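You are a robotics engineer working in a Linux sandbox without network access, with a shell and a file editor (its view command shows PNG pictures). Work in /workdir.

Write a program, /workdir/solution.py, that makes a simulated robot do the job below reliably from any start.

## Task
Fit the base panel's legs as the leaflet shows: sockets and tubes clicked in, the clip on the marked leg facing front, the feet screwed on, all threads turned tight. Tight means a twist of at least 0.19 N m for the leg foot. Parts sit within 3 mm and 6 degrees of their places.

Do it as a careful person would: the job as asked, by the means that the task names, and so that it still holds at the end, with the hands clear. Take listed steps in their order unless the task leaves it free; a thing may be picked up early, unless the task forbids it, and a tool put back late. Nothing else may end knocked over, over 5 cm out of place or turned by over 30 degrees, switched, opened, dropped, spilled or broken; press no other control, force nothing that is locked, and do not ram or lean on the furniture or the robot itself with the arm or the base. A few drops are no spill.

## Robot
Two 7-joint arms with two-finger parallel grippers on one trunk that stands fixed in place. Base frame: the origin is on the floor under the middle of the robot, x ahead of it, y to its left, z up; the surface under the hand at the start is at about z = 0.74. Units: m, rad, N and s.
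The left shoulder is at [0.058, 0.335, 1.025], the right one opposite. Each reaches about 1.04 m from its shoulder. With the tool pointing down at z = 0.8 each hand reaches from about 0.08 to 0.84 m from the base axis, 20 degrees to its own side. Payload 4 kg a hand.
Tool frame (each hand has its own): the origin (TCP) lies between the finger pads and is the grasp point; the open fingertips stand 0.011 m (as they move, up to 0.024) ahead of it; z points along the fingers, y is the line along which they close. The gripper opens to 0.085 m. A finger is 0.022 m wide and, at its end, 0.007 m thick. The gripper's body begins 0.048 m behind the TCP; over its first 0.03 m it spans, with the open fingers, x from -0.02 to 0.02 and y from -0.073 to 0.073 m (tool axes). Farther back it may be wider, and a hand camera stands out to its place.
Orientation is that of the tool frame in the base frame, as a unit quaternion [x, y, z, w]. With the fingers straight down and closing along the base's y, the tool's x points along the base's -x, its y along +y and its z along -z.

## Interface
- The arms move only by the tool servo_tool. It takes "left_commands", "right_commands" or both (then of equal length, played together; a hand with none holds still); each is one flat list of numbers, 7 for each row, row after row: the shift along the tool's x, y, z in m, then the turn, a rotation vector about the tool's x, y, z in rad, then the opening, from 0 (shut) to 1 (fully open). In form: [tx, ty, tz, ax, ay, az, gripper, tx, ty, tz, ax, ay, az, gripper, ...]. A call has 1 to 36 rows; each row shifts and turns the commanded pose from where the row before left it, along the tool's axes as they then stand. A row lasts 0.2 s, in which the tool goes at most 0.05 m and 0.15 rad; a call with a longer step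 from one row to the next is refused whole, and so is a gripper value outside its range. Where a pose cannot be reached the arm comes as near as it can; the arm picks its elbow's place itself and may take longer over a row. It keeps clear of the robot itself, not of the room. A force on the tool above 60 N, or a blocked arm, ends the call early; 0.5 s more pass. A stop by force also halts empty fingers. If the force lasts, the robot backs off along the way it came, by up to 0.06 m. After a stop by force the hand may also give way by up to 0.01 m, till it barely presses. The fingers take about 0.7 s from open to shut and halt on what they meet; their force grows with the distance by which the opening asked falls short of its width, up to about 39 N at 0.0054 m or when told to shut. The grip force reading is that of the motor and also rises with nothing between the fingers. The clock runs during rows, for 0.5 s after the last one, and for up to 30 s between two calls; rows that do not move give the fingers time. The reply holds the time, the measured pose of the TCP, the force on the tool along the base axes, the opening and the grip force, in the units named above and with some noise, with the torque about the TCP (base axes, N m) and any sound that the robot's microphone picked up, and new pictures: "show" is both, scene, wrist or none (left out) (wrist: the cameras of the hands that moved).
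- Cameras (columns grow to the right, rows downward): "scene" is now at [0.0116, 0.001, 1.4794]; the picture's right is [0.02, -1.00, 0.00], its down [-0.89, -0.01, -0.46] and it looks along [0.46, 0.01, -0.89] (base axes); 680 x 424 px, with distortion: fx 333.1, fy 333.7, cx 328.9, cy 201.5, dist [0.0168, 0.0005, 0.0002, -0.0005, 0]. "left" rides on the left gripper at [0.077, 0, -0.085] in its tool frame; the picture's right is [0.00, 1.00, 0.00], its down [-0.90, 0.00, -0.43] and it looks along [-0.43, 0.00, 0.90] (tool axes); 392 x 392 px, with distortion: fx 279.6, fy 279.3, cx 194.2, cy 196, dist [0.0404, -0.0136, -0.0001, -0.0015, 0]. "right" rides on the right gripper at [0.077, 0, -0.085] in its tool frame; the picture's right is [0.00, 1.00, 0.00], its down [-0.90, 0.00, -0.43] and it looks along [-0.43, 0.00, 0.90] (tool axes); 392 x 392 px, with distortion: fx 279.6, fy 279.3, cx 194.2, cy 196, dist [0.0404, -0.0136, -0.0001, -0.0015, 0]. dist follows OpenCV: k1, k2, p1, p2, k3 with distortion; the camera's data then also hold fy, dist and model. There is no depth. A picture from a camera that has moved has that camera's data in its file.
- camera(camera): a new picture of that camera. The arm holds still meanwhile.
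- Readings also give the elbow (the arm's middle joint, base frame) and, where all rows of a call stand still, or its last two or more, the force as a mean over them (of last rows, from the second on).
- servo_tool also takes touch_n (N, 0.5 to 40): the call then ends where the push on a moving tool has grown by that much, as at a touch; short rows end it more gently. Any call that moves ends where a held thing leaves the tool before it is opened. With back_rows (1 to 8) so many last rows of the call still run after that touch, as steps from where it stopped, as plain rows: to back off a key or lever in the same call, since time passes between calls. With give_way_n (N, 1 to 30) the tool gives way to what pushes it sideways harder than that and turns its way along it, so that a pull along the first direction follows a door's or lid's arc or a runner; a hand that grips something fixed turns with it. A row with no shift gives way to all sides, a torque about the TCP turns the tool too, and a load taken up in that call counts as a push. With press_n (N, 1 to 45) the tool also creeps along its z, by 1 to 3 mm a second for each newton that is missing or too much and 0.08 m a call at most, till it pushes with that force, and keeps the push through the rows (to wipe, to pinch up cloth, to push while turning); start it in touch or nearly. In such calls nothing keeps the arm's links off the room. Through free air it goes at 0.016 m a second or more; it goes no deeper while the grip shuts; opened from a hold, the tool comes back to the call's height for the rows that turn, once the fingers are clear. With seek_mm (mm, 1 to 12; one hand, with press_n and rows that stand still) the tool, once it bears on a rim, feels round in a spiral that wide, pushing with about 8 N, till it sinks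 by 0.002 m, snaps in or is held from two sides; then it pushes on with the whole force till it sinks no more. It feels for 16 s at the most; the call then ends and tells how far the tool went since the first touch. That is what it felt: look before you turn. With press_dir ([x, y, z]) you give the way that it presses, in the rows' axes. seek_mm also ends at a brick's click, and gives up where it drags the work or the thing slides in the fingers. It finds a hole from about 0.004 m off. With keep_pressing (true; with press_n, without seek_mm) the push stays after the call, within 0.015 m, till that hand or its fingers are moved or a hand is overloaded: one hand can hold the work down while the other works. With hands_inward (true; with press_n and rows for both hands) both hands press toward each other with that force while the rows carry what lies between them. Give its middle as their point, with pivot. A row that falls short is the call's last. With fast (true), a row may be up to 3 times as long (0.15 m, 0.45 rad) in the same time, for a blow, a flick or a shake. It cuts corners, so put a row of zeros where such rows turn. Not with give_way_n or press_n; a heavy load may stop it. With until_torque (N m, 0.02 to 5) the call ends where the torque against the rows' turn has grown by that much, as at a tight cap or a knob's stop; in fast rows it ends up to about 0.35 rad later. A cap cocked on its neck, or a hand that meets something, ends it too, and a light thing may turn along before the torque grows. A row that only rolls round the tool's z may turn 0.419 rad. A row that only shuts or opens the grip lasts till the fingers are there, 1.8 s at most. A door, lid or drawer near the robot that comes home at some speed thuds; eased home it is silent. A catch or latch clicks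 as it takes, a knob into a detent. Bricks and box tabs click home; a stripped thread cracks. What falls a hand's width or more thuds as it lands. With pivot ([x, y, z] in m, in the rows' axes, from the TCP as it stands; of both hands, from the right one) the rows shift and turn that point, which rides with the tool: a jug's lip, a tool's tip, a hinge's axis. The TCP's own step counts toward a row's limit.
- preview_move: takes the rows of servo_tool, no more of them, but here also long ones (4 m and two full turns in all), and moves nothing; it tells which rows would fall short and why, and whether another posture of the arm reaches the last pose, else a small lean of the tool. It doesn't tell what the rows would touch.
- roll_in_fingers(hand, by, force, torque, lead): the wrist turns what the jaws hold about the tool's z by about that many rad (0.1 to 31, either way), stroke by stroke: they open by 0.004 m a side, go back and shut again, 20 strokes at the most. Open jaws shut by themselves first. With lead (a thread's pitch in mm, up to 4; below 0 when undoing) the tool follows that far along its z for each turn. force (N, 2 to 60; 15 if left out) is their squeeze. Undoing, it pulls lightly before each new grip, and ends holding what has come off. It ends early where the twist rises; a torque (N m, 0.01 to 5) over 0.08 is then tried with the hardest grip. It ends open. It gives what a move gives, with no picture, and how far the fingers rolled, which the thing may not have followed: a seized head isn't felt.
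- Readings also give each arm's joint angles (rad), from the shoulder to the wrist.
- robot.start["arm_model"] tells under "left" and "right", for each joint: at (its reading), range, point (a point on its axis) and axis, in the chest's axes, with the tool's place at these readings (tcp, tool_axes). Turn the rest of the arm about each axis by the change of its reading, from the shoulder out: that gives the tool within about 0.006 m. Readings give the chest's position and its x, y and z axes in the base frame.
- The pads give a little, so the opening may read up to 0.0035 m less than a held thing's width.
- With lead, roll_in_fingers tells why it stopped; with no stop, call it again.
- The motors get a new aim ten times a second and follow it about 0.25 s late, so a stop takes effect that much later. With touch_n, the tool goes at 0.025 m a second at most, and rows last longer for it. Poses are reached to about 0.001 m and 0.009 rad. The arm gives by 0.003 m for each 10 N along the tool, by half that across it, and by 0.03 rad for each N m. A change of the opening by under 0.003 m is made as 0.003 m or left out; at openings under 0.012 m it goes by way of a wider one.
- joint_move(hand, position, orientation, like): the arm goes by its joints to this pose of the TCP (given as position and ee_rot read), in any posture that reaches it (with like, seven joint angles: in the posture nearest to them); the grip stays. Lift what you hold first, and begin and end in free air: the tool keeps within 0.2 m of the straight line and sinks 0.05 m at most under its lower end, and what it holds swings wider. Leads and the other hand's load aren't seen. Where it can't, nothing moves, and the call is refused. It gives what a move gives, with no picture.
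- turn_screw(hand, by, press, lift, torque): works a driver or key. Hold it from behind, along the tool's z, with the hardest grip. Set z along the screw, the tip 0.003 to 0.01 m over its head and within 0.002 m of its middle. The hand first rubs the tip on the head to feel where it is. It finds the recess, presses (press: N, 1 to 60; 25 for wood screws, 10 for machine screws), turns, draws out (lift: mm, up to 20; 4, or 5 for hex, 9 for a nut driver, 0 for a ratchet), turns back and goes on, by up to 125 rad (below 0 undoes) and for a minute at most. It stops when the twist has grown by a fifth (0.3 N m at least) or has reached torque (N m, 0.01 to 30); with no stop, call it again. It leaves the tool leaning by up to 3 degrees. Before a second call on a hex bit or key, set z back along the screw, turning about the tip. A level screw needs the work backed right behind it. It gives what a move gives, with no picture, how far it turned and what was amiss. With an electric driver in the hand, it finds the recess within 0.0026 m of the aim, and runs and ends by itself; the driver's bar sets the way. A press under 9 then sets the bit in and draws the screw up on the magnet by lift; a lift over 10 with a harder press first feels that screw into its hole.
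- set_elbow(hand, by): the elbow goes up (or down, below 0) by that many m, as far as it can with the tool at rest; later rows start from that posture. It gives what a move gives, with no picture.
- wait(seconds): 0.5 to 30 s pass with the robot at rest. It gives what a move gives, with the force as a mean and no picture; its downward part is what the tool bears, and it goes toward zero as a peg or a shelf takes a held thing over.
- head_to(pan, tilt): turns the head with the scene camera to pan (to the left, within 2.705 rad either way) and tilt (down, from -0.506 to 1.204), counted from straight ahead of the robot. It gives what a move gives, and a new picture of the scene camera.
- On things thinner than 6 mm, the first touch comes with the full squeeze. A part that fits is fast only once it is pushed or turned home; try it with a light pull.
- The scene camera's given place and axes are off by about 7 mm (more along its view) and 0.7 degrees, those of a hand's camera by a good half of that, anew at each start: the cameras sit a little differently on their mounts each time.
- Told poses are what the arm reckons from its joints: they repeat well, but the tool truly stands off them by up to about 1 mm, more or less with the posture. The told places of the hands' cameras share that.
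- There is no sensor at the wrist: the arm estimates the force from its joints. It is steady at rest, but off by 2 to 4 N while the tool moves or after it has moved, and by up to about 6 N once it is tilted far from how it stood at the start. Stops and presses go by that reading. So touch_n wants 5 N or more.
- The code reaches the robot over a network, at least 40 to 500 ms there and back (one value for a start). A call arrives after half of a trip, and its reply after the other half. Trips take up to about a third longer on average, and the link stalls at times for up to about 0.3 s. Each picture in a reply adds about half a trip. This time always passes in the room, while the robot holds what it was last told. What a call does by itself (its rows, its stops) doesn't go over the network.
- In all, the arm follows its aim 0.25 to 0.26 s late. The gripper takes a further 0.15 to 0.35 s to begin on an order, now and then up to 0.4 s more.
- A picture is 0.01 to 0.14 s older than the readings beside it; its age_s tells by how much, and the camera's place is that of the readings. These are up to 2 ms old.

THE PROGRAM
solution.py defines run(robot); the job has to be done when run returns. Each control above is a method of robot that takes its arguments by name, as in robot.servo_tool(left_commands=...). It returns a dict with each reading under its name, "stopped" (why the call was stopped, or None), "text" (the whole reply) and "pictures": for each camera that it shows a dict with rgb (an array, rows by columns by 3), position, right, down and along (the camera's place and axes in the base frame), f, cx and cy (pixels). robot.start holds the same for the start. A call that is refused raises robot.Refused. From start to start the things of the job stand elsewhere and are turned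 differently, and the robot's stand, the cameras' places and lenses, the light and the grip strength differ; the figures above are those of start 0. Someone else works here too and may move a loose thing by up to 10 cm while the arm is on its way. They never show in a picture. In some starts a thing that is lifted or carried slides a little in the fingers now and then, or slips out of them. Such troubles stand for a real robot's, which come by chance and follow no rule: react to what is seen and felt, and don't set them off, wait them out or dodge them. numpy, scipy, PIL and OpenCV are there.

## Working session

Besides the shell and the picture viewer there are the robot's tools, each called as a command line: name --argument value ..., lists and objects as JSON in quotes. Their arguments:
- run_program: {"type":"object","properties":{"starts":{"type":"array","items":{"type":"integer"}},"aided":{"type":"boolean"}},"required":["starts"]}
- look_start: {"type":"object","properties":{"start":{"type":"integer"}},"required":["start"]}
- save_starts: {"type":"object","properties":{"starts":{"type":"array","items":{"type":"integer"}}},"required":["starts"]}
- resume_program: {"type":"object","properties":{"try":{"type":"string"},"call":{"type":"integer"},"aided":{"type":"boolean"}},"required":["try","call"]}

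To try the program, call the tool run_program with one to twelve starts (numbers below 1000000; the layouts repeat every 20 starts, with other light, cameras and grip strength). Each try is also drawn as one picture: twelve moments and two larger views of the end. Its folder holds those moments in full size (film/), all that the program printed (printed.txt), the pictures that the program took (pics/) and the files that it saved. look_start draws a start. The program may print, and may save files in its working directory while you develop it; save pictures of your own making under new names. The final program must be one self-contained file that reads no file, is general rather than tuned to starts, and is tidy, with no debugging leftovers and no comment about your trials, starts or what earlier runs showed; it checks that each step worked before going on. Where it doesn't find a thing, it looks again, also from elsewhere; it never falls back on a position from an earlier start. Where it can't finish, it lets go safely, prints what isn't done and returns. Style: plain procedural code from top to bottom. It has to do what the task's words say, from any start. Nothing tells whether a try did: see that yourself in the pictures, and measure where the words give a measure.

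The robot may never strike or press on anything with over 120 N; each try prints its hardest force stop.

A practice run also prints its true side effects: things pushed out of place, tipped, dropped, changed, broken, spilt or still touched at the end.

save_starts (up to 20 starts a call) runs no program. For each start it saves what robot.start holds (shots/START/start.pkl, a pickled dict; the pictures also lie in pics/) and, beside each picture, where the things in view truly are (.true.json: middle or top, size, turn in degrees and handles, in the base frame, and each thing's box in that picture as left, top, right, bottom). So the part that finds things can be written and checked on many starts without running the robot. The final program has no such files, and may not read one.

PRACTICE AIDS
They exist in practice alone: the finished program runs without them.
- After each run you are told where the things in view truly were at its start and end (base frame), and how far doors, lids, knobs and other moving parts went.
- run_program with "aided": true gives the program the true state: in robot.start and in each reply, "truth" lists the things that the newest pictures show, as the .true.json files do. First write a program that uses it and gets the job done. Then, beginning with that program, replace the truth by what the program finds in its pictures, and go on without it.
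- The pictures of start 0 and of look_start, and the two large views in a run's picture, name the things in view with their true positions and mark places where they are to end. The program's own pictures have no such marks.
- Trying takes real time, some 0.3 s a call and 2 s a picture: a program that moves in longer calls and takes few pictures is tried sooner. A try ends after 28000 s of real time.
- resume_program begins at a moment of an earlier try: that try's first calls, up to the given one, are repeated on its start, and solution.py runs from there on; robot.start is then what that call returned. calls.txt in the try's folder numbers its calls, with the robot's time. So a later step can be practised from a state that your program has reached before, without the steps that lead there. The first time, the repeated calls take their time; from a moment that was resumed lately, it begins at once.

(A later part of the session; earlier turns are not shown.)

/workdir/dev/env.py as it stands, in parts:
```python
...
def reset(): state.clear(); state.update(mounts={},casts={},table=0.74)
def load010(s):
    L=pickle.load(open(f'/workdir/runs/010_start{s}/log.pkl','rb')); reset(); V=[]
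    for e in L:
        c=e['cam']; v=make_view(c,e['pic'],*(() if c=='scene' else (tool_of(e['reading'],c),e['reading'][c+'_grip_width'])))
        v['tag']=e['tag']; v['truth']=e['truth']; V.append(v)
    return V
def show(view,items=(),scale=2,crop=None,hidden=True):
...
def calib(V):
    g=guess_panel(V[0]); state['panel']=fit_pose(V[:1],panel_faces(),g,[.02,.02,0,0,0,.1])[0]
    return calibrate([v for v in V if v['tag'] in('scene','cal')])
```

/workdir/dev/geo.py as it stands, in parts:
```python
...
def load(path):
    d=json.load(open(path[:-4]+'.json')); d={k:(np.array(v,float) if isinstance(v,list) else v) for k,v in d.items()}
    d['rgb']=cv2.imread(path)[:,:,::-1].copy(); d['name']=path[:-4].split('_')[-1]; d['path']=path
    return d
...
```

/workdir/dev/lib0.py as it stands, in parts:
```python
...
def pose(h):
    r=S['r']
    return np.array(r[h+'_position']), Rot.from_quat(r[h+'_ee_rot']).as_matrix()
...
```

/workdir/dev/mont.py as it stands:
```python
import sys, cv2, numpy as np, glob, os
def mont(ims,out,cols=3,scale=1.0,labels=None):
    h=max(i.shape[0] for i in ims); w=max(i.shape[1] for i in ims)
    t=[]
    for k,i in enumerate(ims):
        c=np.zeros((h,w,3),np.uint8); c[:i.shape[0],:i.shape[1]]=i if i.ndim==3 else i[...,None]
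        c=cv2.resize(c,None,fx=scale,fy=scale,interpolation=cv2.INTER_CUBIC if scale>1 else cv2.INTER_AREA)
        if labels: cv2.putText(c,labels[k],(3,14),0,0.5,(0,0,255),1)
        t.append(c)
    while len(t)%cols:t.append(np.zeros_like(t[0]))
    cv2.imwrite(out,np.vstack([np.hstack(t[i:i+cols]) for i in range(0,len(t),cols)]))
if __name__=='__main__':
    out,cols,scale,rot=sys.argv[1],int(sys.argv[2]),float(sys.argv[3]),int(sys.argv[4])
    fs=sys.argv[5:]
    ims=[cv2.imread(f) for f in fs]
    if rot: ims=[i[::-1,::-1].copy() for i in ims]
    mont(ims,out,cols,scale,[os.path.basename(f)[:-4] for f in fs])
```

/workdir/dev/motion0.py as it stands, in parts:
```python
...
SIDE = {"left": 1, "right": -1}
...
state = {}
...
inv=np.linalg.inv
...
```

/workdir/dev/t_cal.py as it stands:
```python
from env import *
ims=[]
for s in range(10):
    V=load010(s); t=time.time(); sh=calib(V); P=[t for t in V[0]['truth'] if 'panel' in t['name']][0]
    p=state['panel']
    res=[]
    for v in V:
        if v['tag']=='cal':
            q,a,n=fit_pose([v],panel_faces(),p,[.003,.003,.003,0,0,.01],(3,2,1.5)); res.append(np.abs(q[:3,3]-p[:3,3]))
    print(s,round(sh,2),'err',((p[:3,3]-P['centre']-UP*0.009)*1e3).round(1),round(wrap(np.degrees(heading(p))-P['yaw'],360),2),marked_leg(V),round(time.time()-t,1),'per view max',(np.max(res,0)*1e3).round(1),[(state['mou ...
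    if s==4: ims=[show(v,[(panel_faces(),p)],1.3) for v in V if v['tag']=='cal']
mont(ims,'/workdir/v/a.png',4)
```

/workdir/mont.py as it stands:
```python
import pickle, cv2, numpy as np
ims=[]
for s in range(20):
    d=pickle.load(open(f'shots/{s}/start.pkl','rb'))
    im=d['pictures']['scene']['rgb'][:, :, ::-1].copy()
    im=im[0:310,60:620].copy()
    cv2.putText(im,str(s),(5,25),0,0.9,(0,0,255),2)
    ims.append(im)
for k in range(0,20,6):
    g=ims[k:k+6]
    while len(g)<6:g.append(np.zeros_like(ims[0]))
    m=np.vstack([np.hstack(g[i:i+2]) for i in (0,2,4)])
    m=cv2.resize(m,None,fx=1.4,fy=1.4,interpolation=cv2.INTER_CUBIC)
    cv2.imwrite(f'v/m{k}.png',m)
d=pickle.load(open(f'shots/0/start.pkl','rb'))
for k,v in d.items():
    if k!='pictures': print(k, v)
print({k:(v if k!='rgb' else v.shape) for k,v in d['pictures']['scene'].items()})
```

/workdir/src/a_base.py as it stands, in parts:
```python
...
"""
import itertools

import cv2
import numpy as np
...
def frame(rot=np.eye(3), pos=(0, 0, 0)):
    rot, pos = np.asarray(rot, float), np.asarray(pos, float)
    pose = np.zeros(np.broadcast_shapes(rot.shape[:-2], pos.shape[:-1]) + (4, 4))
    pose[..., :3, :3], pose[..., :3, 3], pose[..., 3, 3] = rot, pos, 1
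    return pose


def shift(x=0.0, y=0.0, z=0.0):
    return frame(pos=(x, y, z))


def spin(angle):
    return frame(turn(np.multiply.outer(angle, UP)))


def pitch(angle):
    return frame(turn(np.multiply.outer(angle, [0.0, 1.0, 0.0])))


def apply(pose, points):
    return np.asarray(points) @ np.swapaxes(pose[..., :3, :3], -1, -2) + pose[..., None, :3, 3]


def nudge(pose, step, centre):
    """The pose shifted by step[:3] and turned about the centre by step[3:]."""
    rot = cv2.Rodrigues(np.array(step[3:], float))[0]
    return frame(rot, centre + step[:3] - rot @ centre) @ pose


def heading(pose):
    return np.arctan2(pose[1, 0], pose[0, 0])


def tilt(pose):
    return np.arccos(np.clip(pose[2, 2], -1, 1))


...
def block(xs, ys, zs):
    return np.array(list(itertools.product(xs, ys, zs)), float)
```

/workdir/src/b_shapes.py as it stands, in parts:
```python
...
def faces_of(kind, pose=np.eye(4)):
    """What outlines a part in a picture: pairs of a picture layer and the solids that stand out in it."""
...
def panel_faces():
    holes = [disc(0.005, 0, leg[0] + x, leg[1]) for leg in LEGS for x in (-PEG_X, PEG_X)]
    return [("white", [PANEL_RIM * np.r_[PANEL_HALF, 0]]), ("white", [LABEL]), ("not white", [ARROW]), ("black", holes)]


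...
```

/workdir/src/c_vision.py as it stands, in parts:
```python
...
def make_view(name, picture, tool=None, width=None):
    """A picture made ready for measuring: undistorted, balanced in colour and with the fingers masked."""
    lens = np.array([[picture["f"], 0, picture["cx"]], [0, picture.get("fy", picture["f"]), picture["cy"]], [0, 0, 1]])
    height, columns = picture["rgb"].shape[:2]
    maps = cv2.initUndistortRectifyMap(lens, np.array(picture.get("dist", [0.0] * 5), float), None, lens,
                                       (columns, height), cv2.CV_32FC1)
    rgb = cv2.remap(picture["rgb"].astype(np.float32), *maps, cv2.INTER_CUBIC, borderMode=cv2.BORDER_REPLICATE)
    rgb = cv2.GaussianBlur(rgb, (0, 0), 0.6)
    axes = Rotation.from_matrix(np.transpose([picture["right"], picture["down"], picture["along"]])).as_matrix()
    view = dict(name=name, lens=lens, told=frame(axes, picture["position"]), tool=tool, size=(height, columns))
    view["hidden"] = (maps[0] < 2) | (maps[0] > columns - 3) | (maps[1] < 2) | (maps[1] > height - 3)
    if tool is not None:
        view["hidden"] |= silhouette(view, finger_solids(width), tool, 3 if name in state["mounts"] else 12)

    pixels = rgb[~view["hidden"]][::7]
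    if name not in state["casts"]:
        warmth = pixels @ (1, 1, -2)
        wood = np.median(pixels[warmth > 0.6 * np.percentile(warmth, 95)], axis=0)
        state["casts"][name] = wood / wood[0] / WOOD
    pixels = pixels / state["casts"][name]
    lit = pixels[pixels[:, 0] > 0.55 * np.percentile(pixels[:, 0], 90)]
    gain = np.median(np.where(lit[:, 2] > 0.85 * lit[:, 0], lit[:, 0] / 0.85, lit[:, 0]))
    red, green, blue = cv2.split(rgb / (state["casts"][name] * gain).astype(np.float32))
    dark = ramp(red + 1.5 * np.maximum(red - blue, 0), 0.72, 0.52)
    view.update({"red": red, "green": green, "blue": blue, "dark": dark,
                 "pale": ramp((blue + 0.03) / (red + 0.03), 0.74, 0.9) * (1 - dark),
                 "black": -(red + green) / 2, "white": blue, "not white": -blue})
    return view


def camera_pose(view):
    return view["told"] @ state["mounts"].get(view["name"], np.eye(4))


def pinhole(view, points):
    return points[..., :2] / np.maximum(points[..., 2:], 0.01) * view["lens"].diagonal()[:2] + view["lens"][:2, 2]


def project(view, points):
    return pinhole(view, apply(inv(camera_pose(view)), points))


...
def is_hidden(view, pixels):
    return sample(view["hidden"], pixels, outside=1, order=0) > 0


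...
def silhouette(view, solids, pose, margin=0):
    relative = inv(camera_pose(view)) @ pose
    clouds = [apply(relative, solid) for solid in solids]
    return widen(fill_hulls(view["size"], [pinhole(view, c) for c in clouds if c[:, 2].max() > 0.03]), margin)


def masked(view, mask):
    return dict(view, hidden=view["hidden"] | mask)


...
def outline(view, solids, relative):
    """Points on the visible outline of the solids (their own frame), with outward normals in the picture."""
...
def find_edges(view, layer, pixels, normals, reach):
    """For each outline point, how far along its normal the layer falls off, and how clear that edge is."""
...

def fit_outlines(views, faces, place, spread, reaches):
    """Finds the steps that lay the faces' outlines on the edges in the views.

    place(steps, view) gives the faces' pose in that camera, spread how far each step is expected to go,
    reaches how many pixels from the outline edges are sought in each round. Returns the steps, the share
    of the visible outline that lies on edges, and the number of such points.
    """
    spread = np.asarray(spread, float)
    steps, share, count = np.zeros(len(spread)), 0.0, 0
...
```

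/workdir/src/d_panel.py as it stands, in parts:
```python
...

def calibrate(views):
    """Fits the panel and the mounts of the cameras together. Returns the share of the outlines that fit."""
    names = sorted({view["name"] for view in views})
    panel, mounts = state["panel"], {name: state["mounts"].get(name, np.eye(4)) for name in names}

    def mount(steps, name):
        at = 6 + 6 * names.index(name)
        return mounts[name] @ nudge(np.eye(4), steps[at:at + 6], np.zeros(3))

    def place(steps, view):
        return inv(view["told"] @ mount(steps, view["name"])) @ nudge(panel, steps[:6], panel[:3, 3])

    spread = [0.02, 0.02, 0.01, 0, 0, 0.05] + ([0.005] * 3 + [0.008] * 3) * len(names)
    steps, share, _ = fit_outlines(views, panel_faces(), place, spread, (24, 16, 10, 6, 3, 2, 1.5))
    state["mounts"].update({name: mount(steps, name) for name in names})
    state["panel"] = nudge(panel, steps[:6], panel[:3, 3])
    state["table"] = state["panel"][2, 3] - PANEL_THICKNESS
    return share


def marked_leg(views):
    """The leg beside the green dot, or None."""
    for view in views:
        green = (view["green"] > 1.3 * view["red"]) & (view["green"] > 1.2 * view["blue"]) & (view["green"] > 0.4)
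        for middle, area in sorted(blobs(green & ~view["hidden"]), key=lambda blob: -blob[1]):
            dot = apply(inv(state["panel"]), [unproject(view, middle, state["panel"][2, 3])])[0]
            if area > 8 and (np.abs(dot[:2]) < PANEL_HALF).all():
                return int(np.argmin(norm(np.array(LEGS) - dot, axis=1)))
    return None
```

View /workdir/v/a.png

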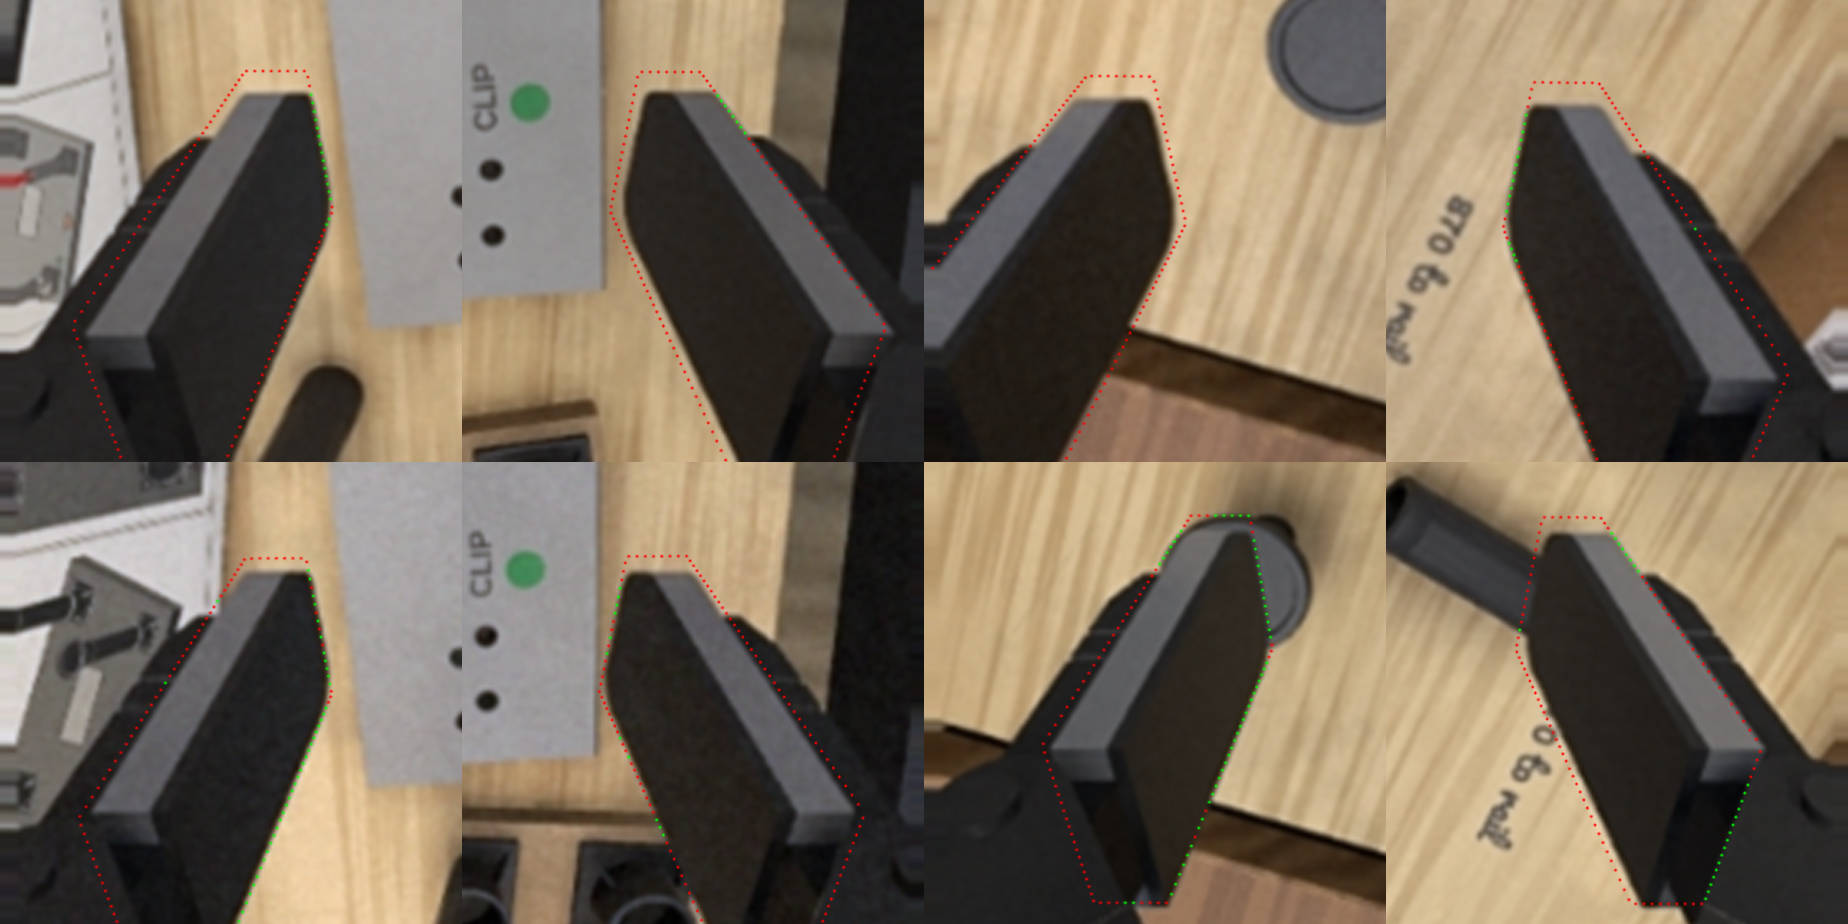

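```bash
cd /workdir; cat > dev/t_fing2.py <<'E'
from env import *
from scipy.optimize import least_squares
def pads(w,q):
    tip,hx,dy,t=q
    p=block((-hx,hx),(w/2+dy,w/2+dy+t),(tip-0.0375,tip)); return [p,p*(1,-1,1)]
def calibrate0(views):
    names = sorted({view["name"] for view in views})
    panel=state['panel'].copy(); panel[2,3]=0.758
    mounts={name: state["mounts"].get(name, np.eye(4)) for name in names}
    def mount(steps, name):
        at = 6 + 6 * names.index(name)
        return mounts[name] @ nudge(np.eye(4), steps[at:at + 6], np.zeros(3))
    def place(steps, view):
        return inv(view["told"] @ mount(steps, view["name"])) @ nudge(panel, steps[:6], panel[:3, 3])
    spread = [0.02, 0.02, 0, 0, 0, 0.05] + ([0.005] * 3 + [0.008] * 3) * len(names)
    steps, share, _ = fit_outlines(views, panel_faces(), place, spread, (6, 3, 2, 1.5))
    state["mounts"].update({name: mount(steps, name) for name in names})
D=[]
for s in range(10):
    V=load010(s); calib(V); calibrate0([v for v in V if v['tag']=='cal'])
    for h in SIDE:
        for v in [v for v in V if v['name']==h][:6]:
            hid=np.zeros(v['size'],bool); hid[345:]=True; hid[258:,:66]=True; hid[258:,326:]=True
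            D.append((s,h,dict(v,hidden=hid),inv(camera_pose(v))@v['tool']))
q=np.array([0.008,0.0105,0.0003,0.007])
for reach in (5,3,2,2):
    J=[];G=[];W=[];I=[]
    for s,h,v,rel in D:
        sol=pads(0.0851,q); p,n=outline(v,sol,rel); uv=pinhole(v,apply(rel,p)); g,c=find_edges(v,'black',uv,n,reach)
        dp=[np.c_[0*p[:,0],0*p[:,0],np.ones(len(p))],np.c_[p[:,0]/q[1],0*p[:,0],0*p[:,0]],np.c_[0*p[:,0],np.sign(p[:,1]),0*p[:,0]],np.c_[0*p[:,0],np.sign(p[:,1])*(abs(p[:,1])-0.04255-q[2])/q[3],0*p[:,0]]]
        J.append(np.array([((pinhole(v,apply(rel,p+1e-5*d))-uv)*n).sum(1)/1e-5 for d in dp]).T); G.append(g); W.append(c/(1+(g/reach*2)**2))
    J,G,W=np.vstack(J),np.concatenate(G),np.concatenate(W)
    q=q+np.linalg.solve((J.T*W)@J+np.diag([1,1e9,1,1])*1e4,(J.T*W)@G); print(q*1e3)
for s in range(10):
    o=[]
    for h in SIDE:
        vs=[(v,rel) for s_,h_,v,rel in D if s_==s and h_==h]
        rel=vs[0][1]
        st,sh,n=fit_outlines([v for v,_ in vs],[('black',pads(0.0851,q))],lambda x,v: nudge(rel,x,rel[:3,3]),[.003]*3+[0]*3,(5,3,2,1.5))
        o+=[(st[:3]*1e3).round(2),round(sh,2),n]
    print(s,*o)
E
python3 dev/t_fing2.py
```

```text
[ 8.2217 10.4995 -0.0264  6.9069]
[ 8.4259 10.4992 -0.1673  7.0907]
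[ 8.4894 10.4991 -0.2085  7.128 ]
[ 8.5514 10.4989 -0.2382  7.1555]
0 [ 0.41 -0.27  1.11] 0.66 540 [-0.33 -0.47  0.6 ] 0.63 462
1 [ 0.89 -0.97  0.62] 0.71 508 [ 0.   -0.39  1.47] 0.74 551
2 [ 0.17 -1.11  1.02] 0.64 417 [0.39 0.57 0.82] 0.59 366
3 [-0.26 -0.87  0.79] 0.71 530 [ 0.11 -1.25  0.77] 0.58 451
4 [ 0.43 -0.8   1.15] 0.66 524 [-0.76 -0.23  0.43] 0.71 553
5 [-0.19 -0.78  1.4 ] 0.64 452 [-0.38 -0.37  0.72] 0.61 466
6 [ 0.04 -1.09  1.2 ] 0.67 452 [-0.54  0.03  1.1 ] 0.71 471
7 [ 0.81 -0.9   0.55] 0.66 444 [ 0.33 -1.03  0.95] 0.68 530
8 [ 0.25 -0.61  1.15] 0.63 405 [-0.66 -0.21  0.86] 0.64 482
9 [ 0.22 -0.9   0.56] 0.64 529 [ 0.2  -1.98  1.21] 0.72 515
```

```bash
cd /workdir; sed -i 's/np.diag(\[1,1e9,1,1\])\*1e4/np.diag([1,1,1,1])*1e4/; s/for reach in (5,3,2,2):/for reach in (5,4,3,3,2,2,2):/' dev/t_fing2.py; cat >> dev/t_fing2.py <<'E'
ims=[]
for k in (13,30,80,100):
    s,h,v,rel=D[k]; reset(); v=dict(v,told=inv(rel))
    st,sh,n=fit_outlines([v],[('black',pads(0.0851,q))],lambda x,v: nudge(rel,x,rel[:3,3]),[.003]*3+[0]*3,(5,3,2,1.5))
    v['told']=inv(nudge(rel,st,rel[:3,3]))
    ims.append(show(v,[([('black',pads(0.0851,q))],np.eye(4))],3.3,(np.array((70,290)),60),False))
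mont(ims,'/workdir/v/a.png',4)
E
python3 dev/t_fing2.py
```

```text
[ 8.5797  9.7089 -0.2336  7.7119]
[ 8.8059  9.4774 -0.3622  7.8206]
[ 9.0444  9.5158 -0.4533  8.05  ]
[ 9.1265  9.5217 -0.4907  8.1535]
[ 9.1645  9.5113 -0.5046  8.1779]
[ 9.1828  9.5066 -0.5117  8.1902]
[ 9.1922  9.5041 -0.5152  8.1967]
0 [0.41 0.46 0.15] 0.77 607 [-0.31  0.31 -0.33] 0.77 533
1 [ 0.84 -0.18 -0.3 ] 0.85 589 [0.01 0.43 0.5 ] 0.9 642
2 [ 0.17 -0.17  0.08] 0.85 514 [-0.09  0.05  0.2 ] 0.83 503
3 [-0.23 -0.16 -0.1 ] 0.84 607 [ 0.09 -0.42 -0.21] 0.69 514
4 [ 0.39 -0.    0.21] 0.78 602 [-0.73  0.52 -0.42] 0.81 613
5 [-0.22 -0.05  0.58] 0.75 503 [-0.35  0.3  -0.05] 0.7 527
6 [ 0.05 -0.26  0.25] 0.81 526 [-0.52  0.88  0.12] 0.86 553
7 [ 0.81 -0.04 -0.32] 0.88 564 [ 0.29 -0.3   0.2 ] 0.79 608
8 [0.24 0.23 0.27] 0.82 476 [-0.67  0.57 -0.16] 0.77 570
9 [ 0.2  -0.09 -0.29] 0.74 588 [ 0.21 -1.16  0.27] 0.86 595
```

View /workdir/v/a.png

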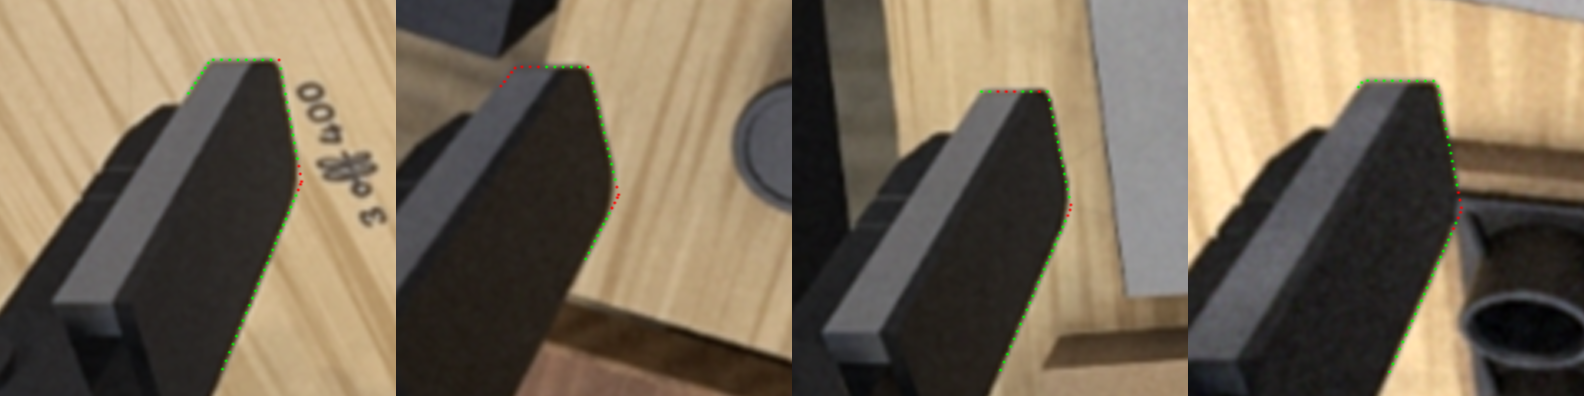

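```bash
cd /workdir; python3 - <<'E'
s=open('src/c_vision.py').read()
a=s.index('def fit_outlines'); 
new='''def fit_outlines(sightings, spread, reaches):
    """Finds the steps that lay outlines on the edges in pictures.

    A sighting is a view, faces and a function that gives their pose in that camera from the steps. spread
    tells how far each step is expected to go, reaches how many pixels from the outline edges are sought
    in each round. Returns the steps, the share of the visible outline that lies on edges, and how many
    of its points do.
    """
    spread = np.asarray(spread, float)
    steps, share, count = np.zeros(len(spread)), 0.0, 0
    for reach in reaches:
        slopes, gaps, weights = [], [], []
        for view, faces, place in sightings:
            relative = place(steps)
            varied = np.array([place(steps + 1e-3 * spread * axis) for axis in np.eye(len(spread))])
            for layer, solids in faces:
                points, normals = outline(view, solids, relative)
                if len(points):
                    pixels = pinhole(view, apply(relative, points))
                    gap, clear = find_edges(view, layer, pixels, normals, reach)
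                    slopes.append(((pinhole(view, apply(varied, points)) - pixels) * normals).sum(axis=-1).T * 1e3)
                    gaps.append(gap)
                    weights.append(clear)
        if not gaps:
            return steps, 0.0, 0
        slope, gap, clear = np.vstack(slopes), np.concatenate(gaps), np.concatenate(weights)
        change = np.zeros(len(spread))
        for tolerance in np.array([1.0, 0.5, 0.35, 0.35]) * reach:
            weight = clear / (1 + ((gap - slope @ change) / tolerance) ** 2) ** 2 / (0.4 * reach) ** 2
            change = np.linalg.solve((slope.T * weight) @ slope + np.eye(len(spread)),
                                     (slope.T * weight) @ gap - steps / np.maximum(spread, 1e-12))
        steps = steps + change * spread
        close = (clear > 0.3) & (np.abs(gap - slope @ change) < 1.0)
        share, count = close.mean(), int(close.sum())
    return steps, share, count


def fit_pose(views, faces, pose, spread, reaches=(10, 6, 3, 2, 1.5), axes=np.eye(3), centre=(0, 0, 0)):
    """Fits a pose by shifts along and turns about the given axes, which pass through a point of the thing."""
    pivot = apply(pose, [centre])[0]

    def moved(steps):
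        return nudge(pose, np.r_[axes @ steps[:3], axes @ steps[3:]], pivot)

    sightings = [(view, faces, lambda steps, camera=inv(camera_pose(view)): camera @ moved(steps)) for view in views]
    steps, share, count = fit_outlines(sightings, spread, reaches)
    return moved(steps), share, count


'''
s=s[:a]+new
s=s.replace('view = dict(name=name, lens=lens, told=frame(axes, picture["position"]), tool=tool, size=(height, columns))','view = dict(name=name, lens=lens, told=frame(axes, picture["position"]), size=(height, columns),\n                tool=tool, width=width)')
open('src/c_vision.py','w').write(s)
s=open('src/d_panel.py').read()
a=s.index('def calibrate'); b=s.index('def marked_leg')
s=s[:a]+'''def calibrate(views):
    """Fits the cameras' mounts and the panel together, to the panel's marks and the open finger pads.

    Each view may also stand off its told place a little. Returns the share of the outlines that fit.
    """
    names = sorted({view["name"] for view in views})
    panel, mounts = state["panel"], {name: state["mounts"].get(name, np.eye(4)) for name in names}

    def mount(steps, name):
        return mounts[name] @ nudge(np.eye(4), steps[6 + 6 * names.index(name):][:6], np.zeros(3))

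    def panel_seen(steps, view, number):
        slack = shift(*steps[6 + 6 * len(names) + 3 * number:][:3])
        return inv(slack @ view["told"] @ mount(steps, view["name"])) @ nudge(panel, steps[:6], panel[:3, 3])

    def tool_seen(steps, view):
        return inv(view["told"] @ mount(steps, view["name"])) @ view["tool"]

    sightings = [(view, panel_faces(), partial(panel_seen, view=view, number=n)) for n, view in enumerate(views)]
    for view in views:
        if view["tool"] is not None:
            pad = block((-0.0095, 0.0095), view["width"] / 2 + np.array([-0.0005, 0.0077]), (-0.028, 0.0092))
            bare = dict(view, hidden=np.zeros(view["size"], bool))
            sightings.append((bare, [("black", [pad, pad * (1, -1, 1)])], partial(tool_seen, view=view)))
    spread = [0.02, 0.02, 0.01, 0, 0, 0.05] + ([0.005] * 3 + [0.008] * 3) * len(names) + [0.0004] * 3 * len(views)
    steps, _, _ = fit_outlines(sightings[:len(views)], spread, (24, 16, 10, 6, 3))
    panel, mounts = nudge(panel, steps[:6], panel[:3, 3]), {name: mount(steps, name) for name in names}
    steps, share, _ = fit_outlines(sightings, spread, (6, 4, 3, 2, 1.5))
    state["mounts"].update({name: mount(steps, name) for name in names})
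    state["panel"] = nudge(panel, steps[:6], panel[:3, 3])
    state["table"] = state["panel"][2, 3] - PANEL_THICKNESS
    return share


'''+s[b:]
open('src/d_panel.py','w').write(s)
s=open('src/a_base.py').read()
s=s.replace("import itertools\n","import itertools\nfrom functools import partial\n"); open('src/a_base.py','w').write(s)
E
sed -i "s/    if s==4: ims.*//; s/^mont.*//" dev/t_cal.py; python3 dev/t_cal.py; python3 - <<'E'
import json
for s in (1,2,3,6,15):
    print([(t['name'],t['size'],t['yaw']) for t in json.load(open(f'/workdir/shots/{s}/pics/000_scene.true.json'))['things'] if 'board' in t['name'] or 'leaf' in t['name']])
E
```

```text
0 0.69 err [-0.8 -1.   0.1] 0.09 2 0.8 per view max [0.8 0.7 0.6] [array([-1.1,  3.2, -4.8]), array([ 0.8, -0.7,  2.8]), array([ -2.7,   2.3, -12.3])]
1 0.72 err [ 0.  -0.9  0.3] -0.08 2 0.8 per view max [0.3 0.4 0.4] [array([-3. ,  0.6,  3.5]), array([ 0.8, -0.8,  0.7]), array([ 4.6,  4.5, -2.8])]
2 0.7 err [ 0.  -0.2  0.2] -0.11 2 0.7 per view max [0.4 0.2 0.4] [array([-0.6, -2.1,  5.3]), array([ 4.1, -1. , 10.1]), array([ 7.6,  5.1, -8.2])]
3 0.7 err [0.7 0.4 0.7] -0.37 2 0.8 per view max [1.3 0.3 1.2] [array([-1.2,  2.3,  4.4]), array([0.6, 1.7, 3.6]), array([ 0.1, -2. , 11.4])]
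4 0.71 err [-0.6 -0.   0.2] -0.4 2 0.7 per view max [0.7 0.1 0.4] [array([-2.4,  1.9, -0.4]), array([-2.4,  2.1, -0.2]), array([ 2.7, -5. ,  6.4])]
5 0.7 err [ 0.6 -0.1  0.4] -0.51 2 0.8 per view max [0.6 0.7 0.6] [array([2. , 0.2, 5.2]), array([-2.7, -0.5, -8.6]), array([ 2.2, -4.4,  5.1])]
6 0.72 err [ 0.2 -0.7  0.6] -0.52 2 0.8 per view max [0.7 0.4 0.4] [array([-1.8, -2.4,  0.2]), array([ 1.5, -5. , -0.9]), array([-3.6, -2.1, -5.2])]
7 0.71 err [-0.3 -0.2  0.3] -0.13 2 0.7 per view max [0.4 0.5 0.7] [array([4.6, 1.6, 8.2]), array([-3.3,  0.6, -3.3]), array([-2.2, -8.3, -4.4])]
8 0.74 err [-0.5 -0.1  0.2] 0.08 2 0.7 per view max [0.8 0.8 0.5] [array([-2.5, -1.6, 10.8]), array([ 4.7,  1.1, -2. ]), array([ 6.4, -7.4, -1. ])]
9 0.7 err [0.6 0.5 0.4] 0.45 2 0.7 per view max [0.7 0.2 0.8] [array([-1.1,  3.9, -5.4]), array([-1.3, -1.3,  1.2]), array([ 0. , -0.8,  0.8])]
[('foot board', [0.156, 0.156, 0.025], -90.0), ('socket board', [0.156, 0.156, 0.012], -81.0)]
[('socket board', [0.156, 0.156, 0.012], -73.0), ('leaflet', [0.42, 0.193, 0.265], -88.0)]
[('leaflet', [0.42, 0.193, 0.265], -105.0), ('socket board', [0.156, 0.156, 0.012], -71.0)]
[('foot board', [0.156, 0.156, 0.025], -86.0), ('socket board', [0.156, 0.156, 0.012], -92.0)]
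[('foot board', [0.156, 0.156, 0.025], -70.0), ('socket board', [0.156, 0.156, 0.012], -81.0)]
```

```bash
cd /workdir; cat >> dev/env.py <<'E'
def true_parts(T):
    out=[]
    for t in T:
        k=t['name'].split()[-1]; c=np.array(t['centre']); y=np.radians(t['yaw']); ti=np.radians(t['tilt'])
        if k not in SOLIDS: continue
        if k=='tube': p=shift(*c)@spin(y)@pitch(-ti)@shift(z=-0.05)
        elif k=='foot': p=shift(*c)@spin(y)@pitch(-ti)@shift(z=-0.024)
        elif k=='socket': p=shift(*c)@spin(y)@shift(z=-0.009)
        else: p=shift(*c)@spin(y)@shift(0,0.0102,-0.011)
        out.append(dict(kind=k,pose=p,tilt=t['tilt']))
    return out
def visible(v,pose,m=30):
    uv=project(v,pose[None,:3,3])[0]; return (uv>m).all() and (uv<np.array(v['size'][::-1])-m).all() and not is_hidden(v,uv[None])[0] and (inv(camera_pose(v))@pose)[2,3]>0.05
E
cat > dev/t_dim.py <<'E'
from env import *
ims=[];lab=[]
want={'socket':4,'tube':4,'foot':6,'clip':4}
got={k:[] for k in want}
for s in (4,7,1,0):
    V=load010(s); calib(V); P=true_parts(V[0]['truth'])
    for p in P:
        vs=[v for v in V[1:] if visible(v,p['pose'])]
        others=[q for q in P if q is not p]
        vs=[masked(v,np.any([silhouette(v,SOLIDS[q['kind']],q['pose'],2) for q in others],0)) for v in vs]
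        if not vs: continue
        q,sh,n=fit_pose(vs,faces_of(p['kind']),p['pose'],[.003,.003,.0002,0,0,.1],(6,3,2,1.5))
        for v in vs:
            d=(inv(camera_pose(v))@q)[2,3]; got[p['kind']].append((d-0.05*(p['tilt']>30),v,q,p['kind']))
for k,n in want.items():
    for d,v,q,_ in sorted(got[k],key=lambda e:e[0])[:n]:
        c=apply(q,[np.vstack(SOLIDS[k]).mean(0)]); ims.append(cv2.resize(show(v,[(faces_of(k),q)],3,(project(v,c)[0],52 if k!='tube' else 80),False),(312,312),interpolation=cv2.INTER_AREA))
mont(ims,'/workdir/v/a.png',6)
E
python3 dev/t_dim.py
```

```text
(no output)
```

View /workdir/v/a.png

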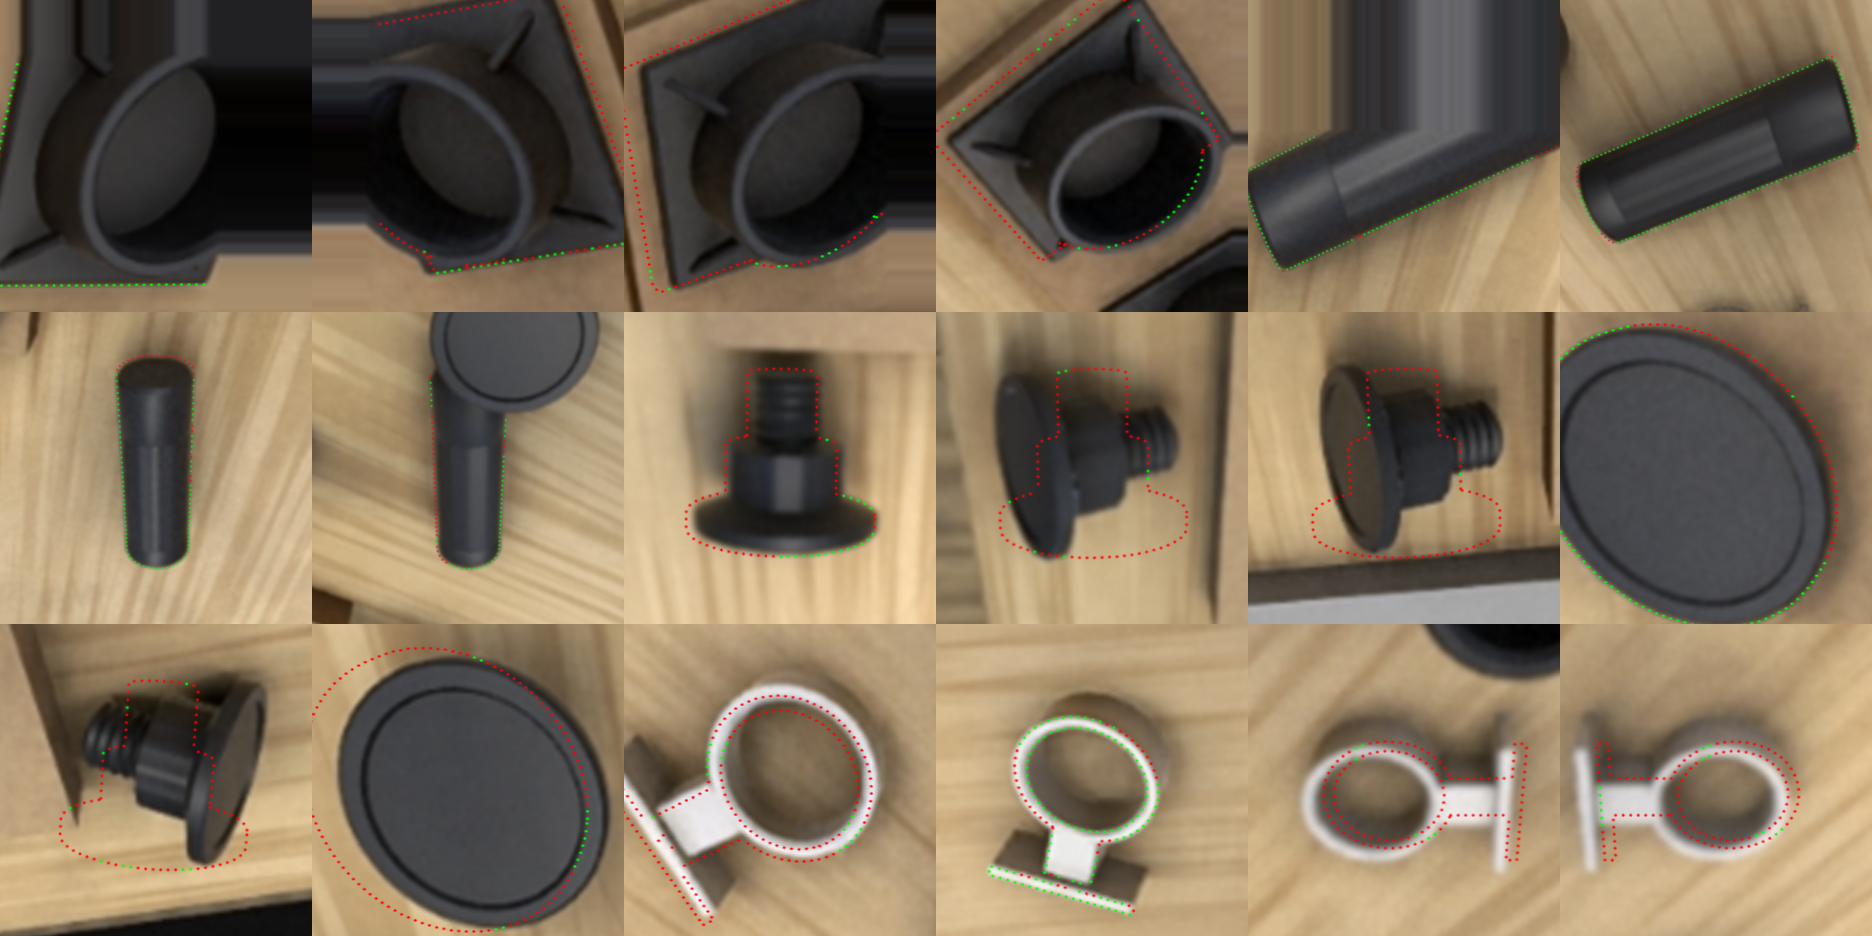

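```bash
cd /workdir; cat > dev/t_dim2.py <<'E'
from env import *
for s in (4,7):
    V=load010(s); calib(V); P=true_parts(V[0]['truth'])
    for p in [p for p in P if p['kind']=='clip']+[p for p in P if p['kind']=='socket'][:1]:
        for i,v in enumerate(V):
            if not visible(v,p['pose']): continue
            q,sh,n=fit_pose([v],faces_of(p['kind']),p['pose'],[.003,.003,0,0,0,.1],(6,3,2,1.5))
            print(s,p['kind'],i,v['name'],v['tag'],((q-p['pose'])[:2,3]*1e3).round(1),np.degrees(heading(q)-heading(p['pose'])).round(1),round(sh,2),n)
E
python3 dev/t_dim2.py
```

```text
4 clip 0 scene scene [-2.8 -0.5] 0.7 0.79 37
4 clip 2 left survey [-1.1 -0.3] -0.2 1.0 104
4 clip 7 left close [-1.4 -0. ] 0.5 1.0 135
4 clip 8 left close [-1.2 -0.4] -0.5 1.0 134
4 clip 9 left close [-1.   0.2] 0.2 0.98 188
4 clip 10 left close [-1.4 -0.3] -0.9 0.99 97
4 socket 0 scene scene [-1.3 -0.1] 0.7 1.0 52
4 socket 1 left survey [-0.6 -0.4] 0.1 0.86 62
4 socket 5 left cal [-0.3  0.1] 0.0 0.77 51
7 clip 0 scene scene [-1.2 -1.7] -0.5 0.63 26
7 clip 2 left survey [-0.1 -1.1] -0.6 0.94 93
7 clip 7 left close [-0.4 -0.1] 0.2 0.94 131
7 clip 8 left close [ 0.7 -0.5] -0.5 0.91 127
7 socket 0 scene scene [ 0.2 -0.2] -0.1 0.86 38
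7 socket 1 left survey [-0.2 -0.3] -0.2 0.85 66
7 socket 5 left cal [-0.  -0.6] 0.1 0.71 50
```

```bash
cd /workdir; cat > dev/t_dim.py <<'E'
from env import *
ims=[];lab=[]
want={'socket':4,'tube':2,'foot':8,'clip':4}
got={k:[] for k in want}; ALL=[]
for s in (4,7,1,0,2,9):
    V=load010(s); calib(V); P=true_parts(V[0]['truth'])
    V=[dict(v,told=camera_pose(v),name='x') for v in V]
    for p in P:
        vs=[v for v in V[1:] if visible(v,p['pose'],45)]
        others=[q for q in P if q is not p]
        vs=[masked(v,np.any([silhouette(v,SOLIDS[q['kind']],q['pose'],2) for q in others],0)) for v in vs]
        if not vs: continue
        if p['kind']=='foot' and p['tilt']>30:
            c=apply(p['pose'],[[0,0,0.024]])[0]
            r=[fit_pose(vs,faces_of('foot'),shift(*c)@spin(y)@pitch(np.radians(67))@shift(z=-0.024),[.005,.005,.002,.05,.05,.3],centre=(0,0,.024)) for y in np.arange(12)*np.pi/6]
            q,sh,n=max(r,key=lambda e:e[2]); print('lying foot',np.degrees(tilt(q)).round(1),apply(q,[[0,0,0],[0,0,.024],[0,0,.0455]])[:,2],sh,(apply(q,[[0,0,.024]])[0]-c).round(4))
        else: q,sh,n=fit_pose(vs,faces_of(p['kind']),p['pose'],[.003,.003,.0002,0,0,.1],(6,3,2,1.5))
        ALL.append((p['kind'],p['tilt'],q,vs))
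        for v in vs:
            d=(inv(camera_pose(v))@q)[2,3]; got[p['kind']].append((d-0.05*(p['tilt']>30),v,q,p['kind']))
pickle.dump(ALL,open('/tmp/all.pkl','wb'))
for k,n in want.items():
    for d,v,q,_ in sorted(got[k],key=lambda e:e[0])[:n]:
        c=apply(q,[np.vstack(SOLIDS[k]).mean(0)]); ims.append(cv2.resize(show(v,[(faces_of(k),q)],3,(project(v,c)[0],52 if k!='tube' else 80),False),(312,312),interpolation=cv2.INTER_AREA))
mont(ims,'/workdir/v/a.png',6)
E
python3 dev/t_dim.py
```

```text
lying foot 68.0 [0.7496 0.7586 0.7667] 0.7387387387387387 [-0.0006  0.0016 -0.0004]
lying foot 67.3 [0.7504 0.7597 0.768 ] 0.8344370860927153 [-0.0007  0.0003  0.0007]
lying foot 66.7 [0.7495 0.759  0.7675] 0.9145569620253164 [ 0.0001 -0.0008  0.    ]
lying foot 67.2 [0.7501 0.7594 0.7678] 0.7402597402597403 [-0.     -0.0005  0.0004]
```

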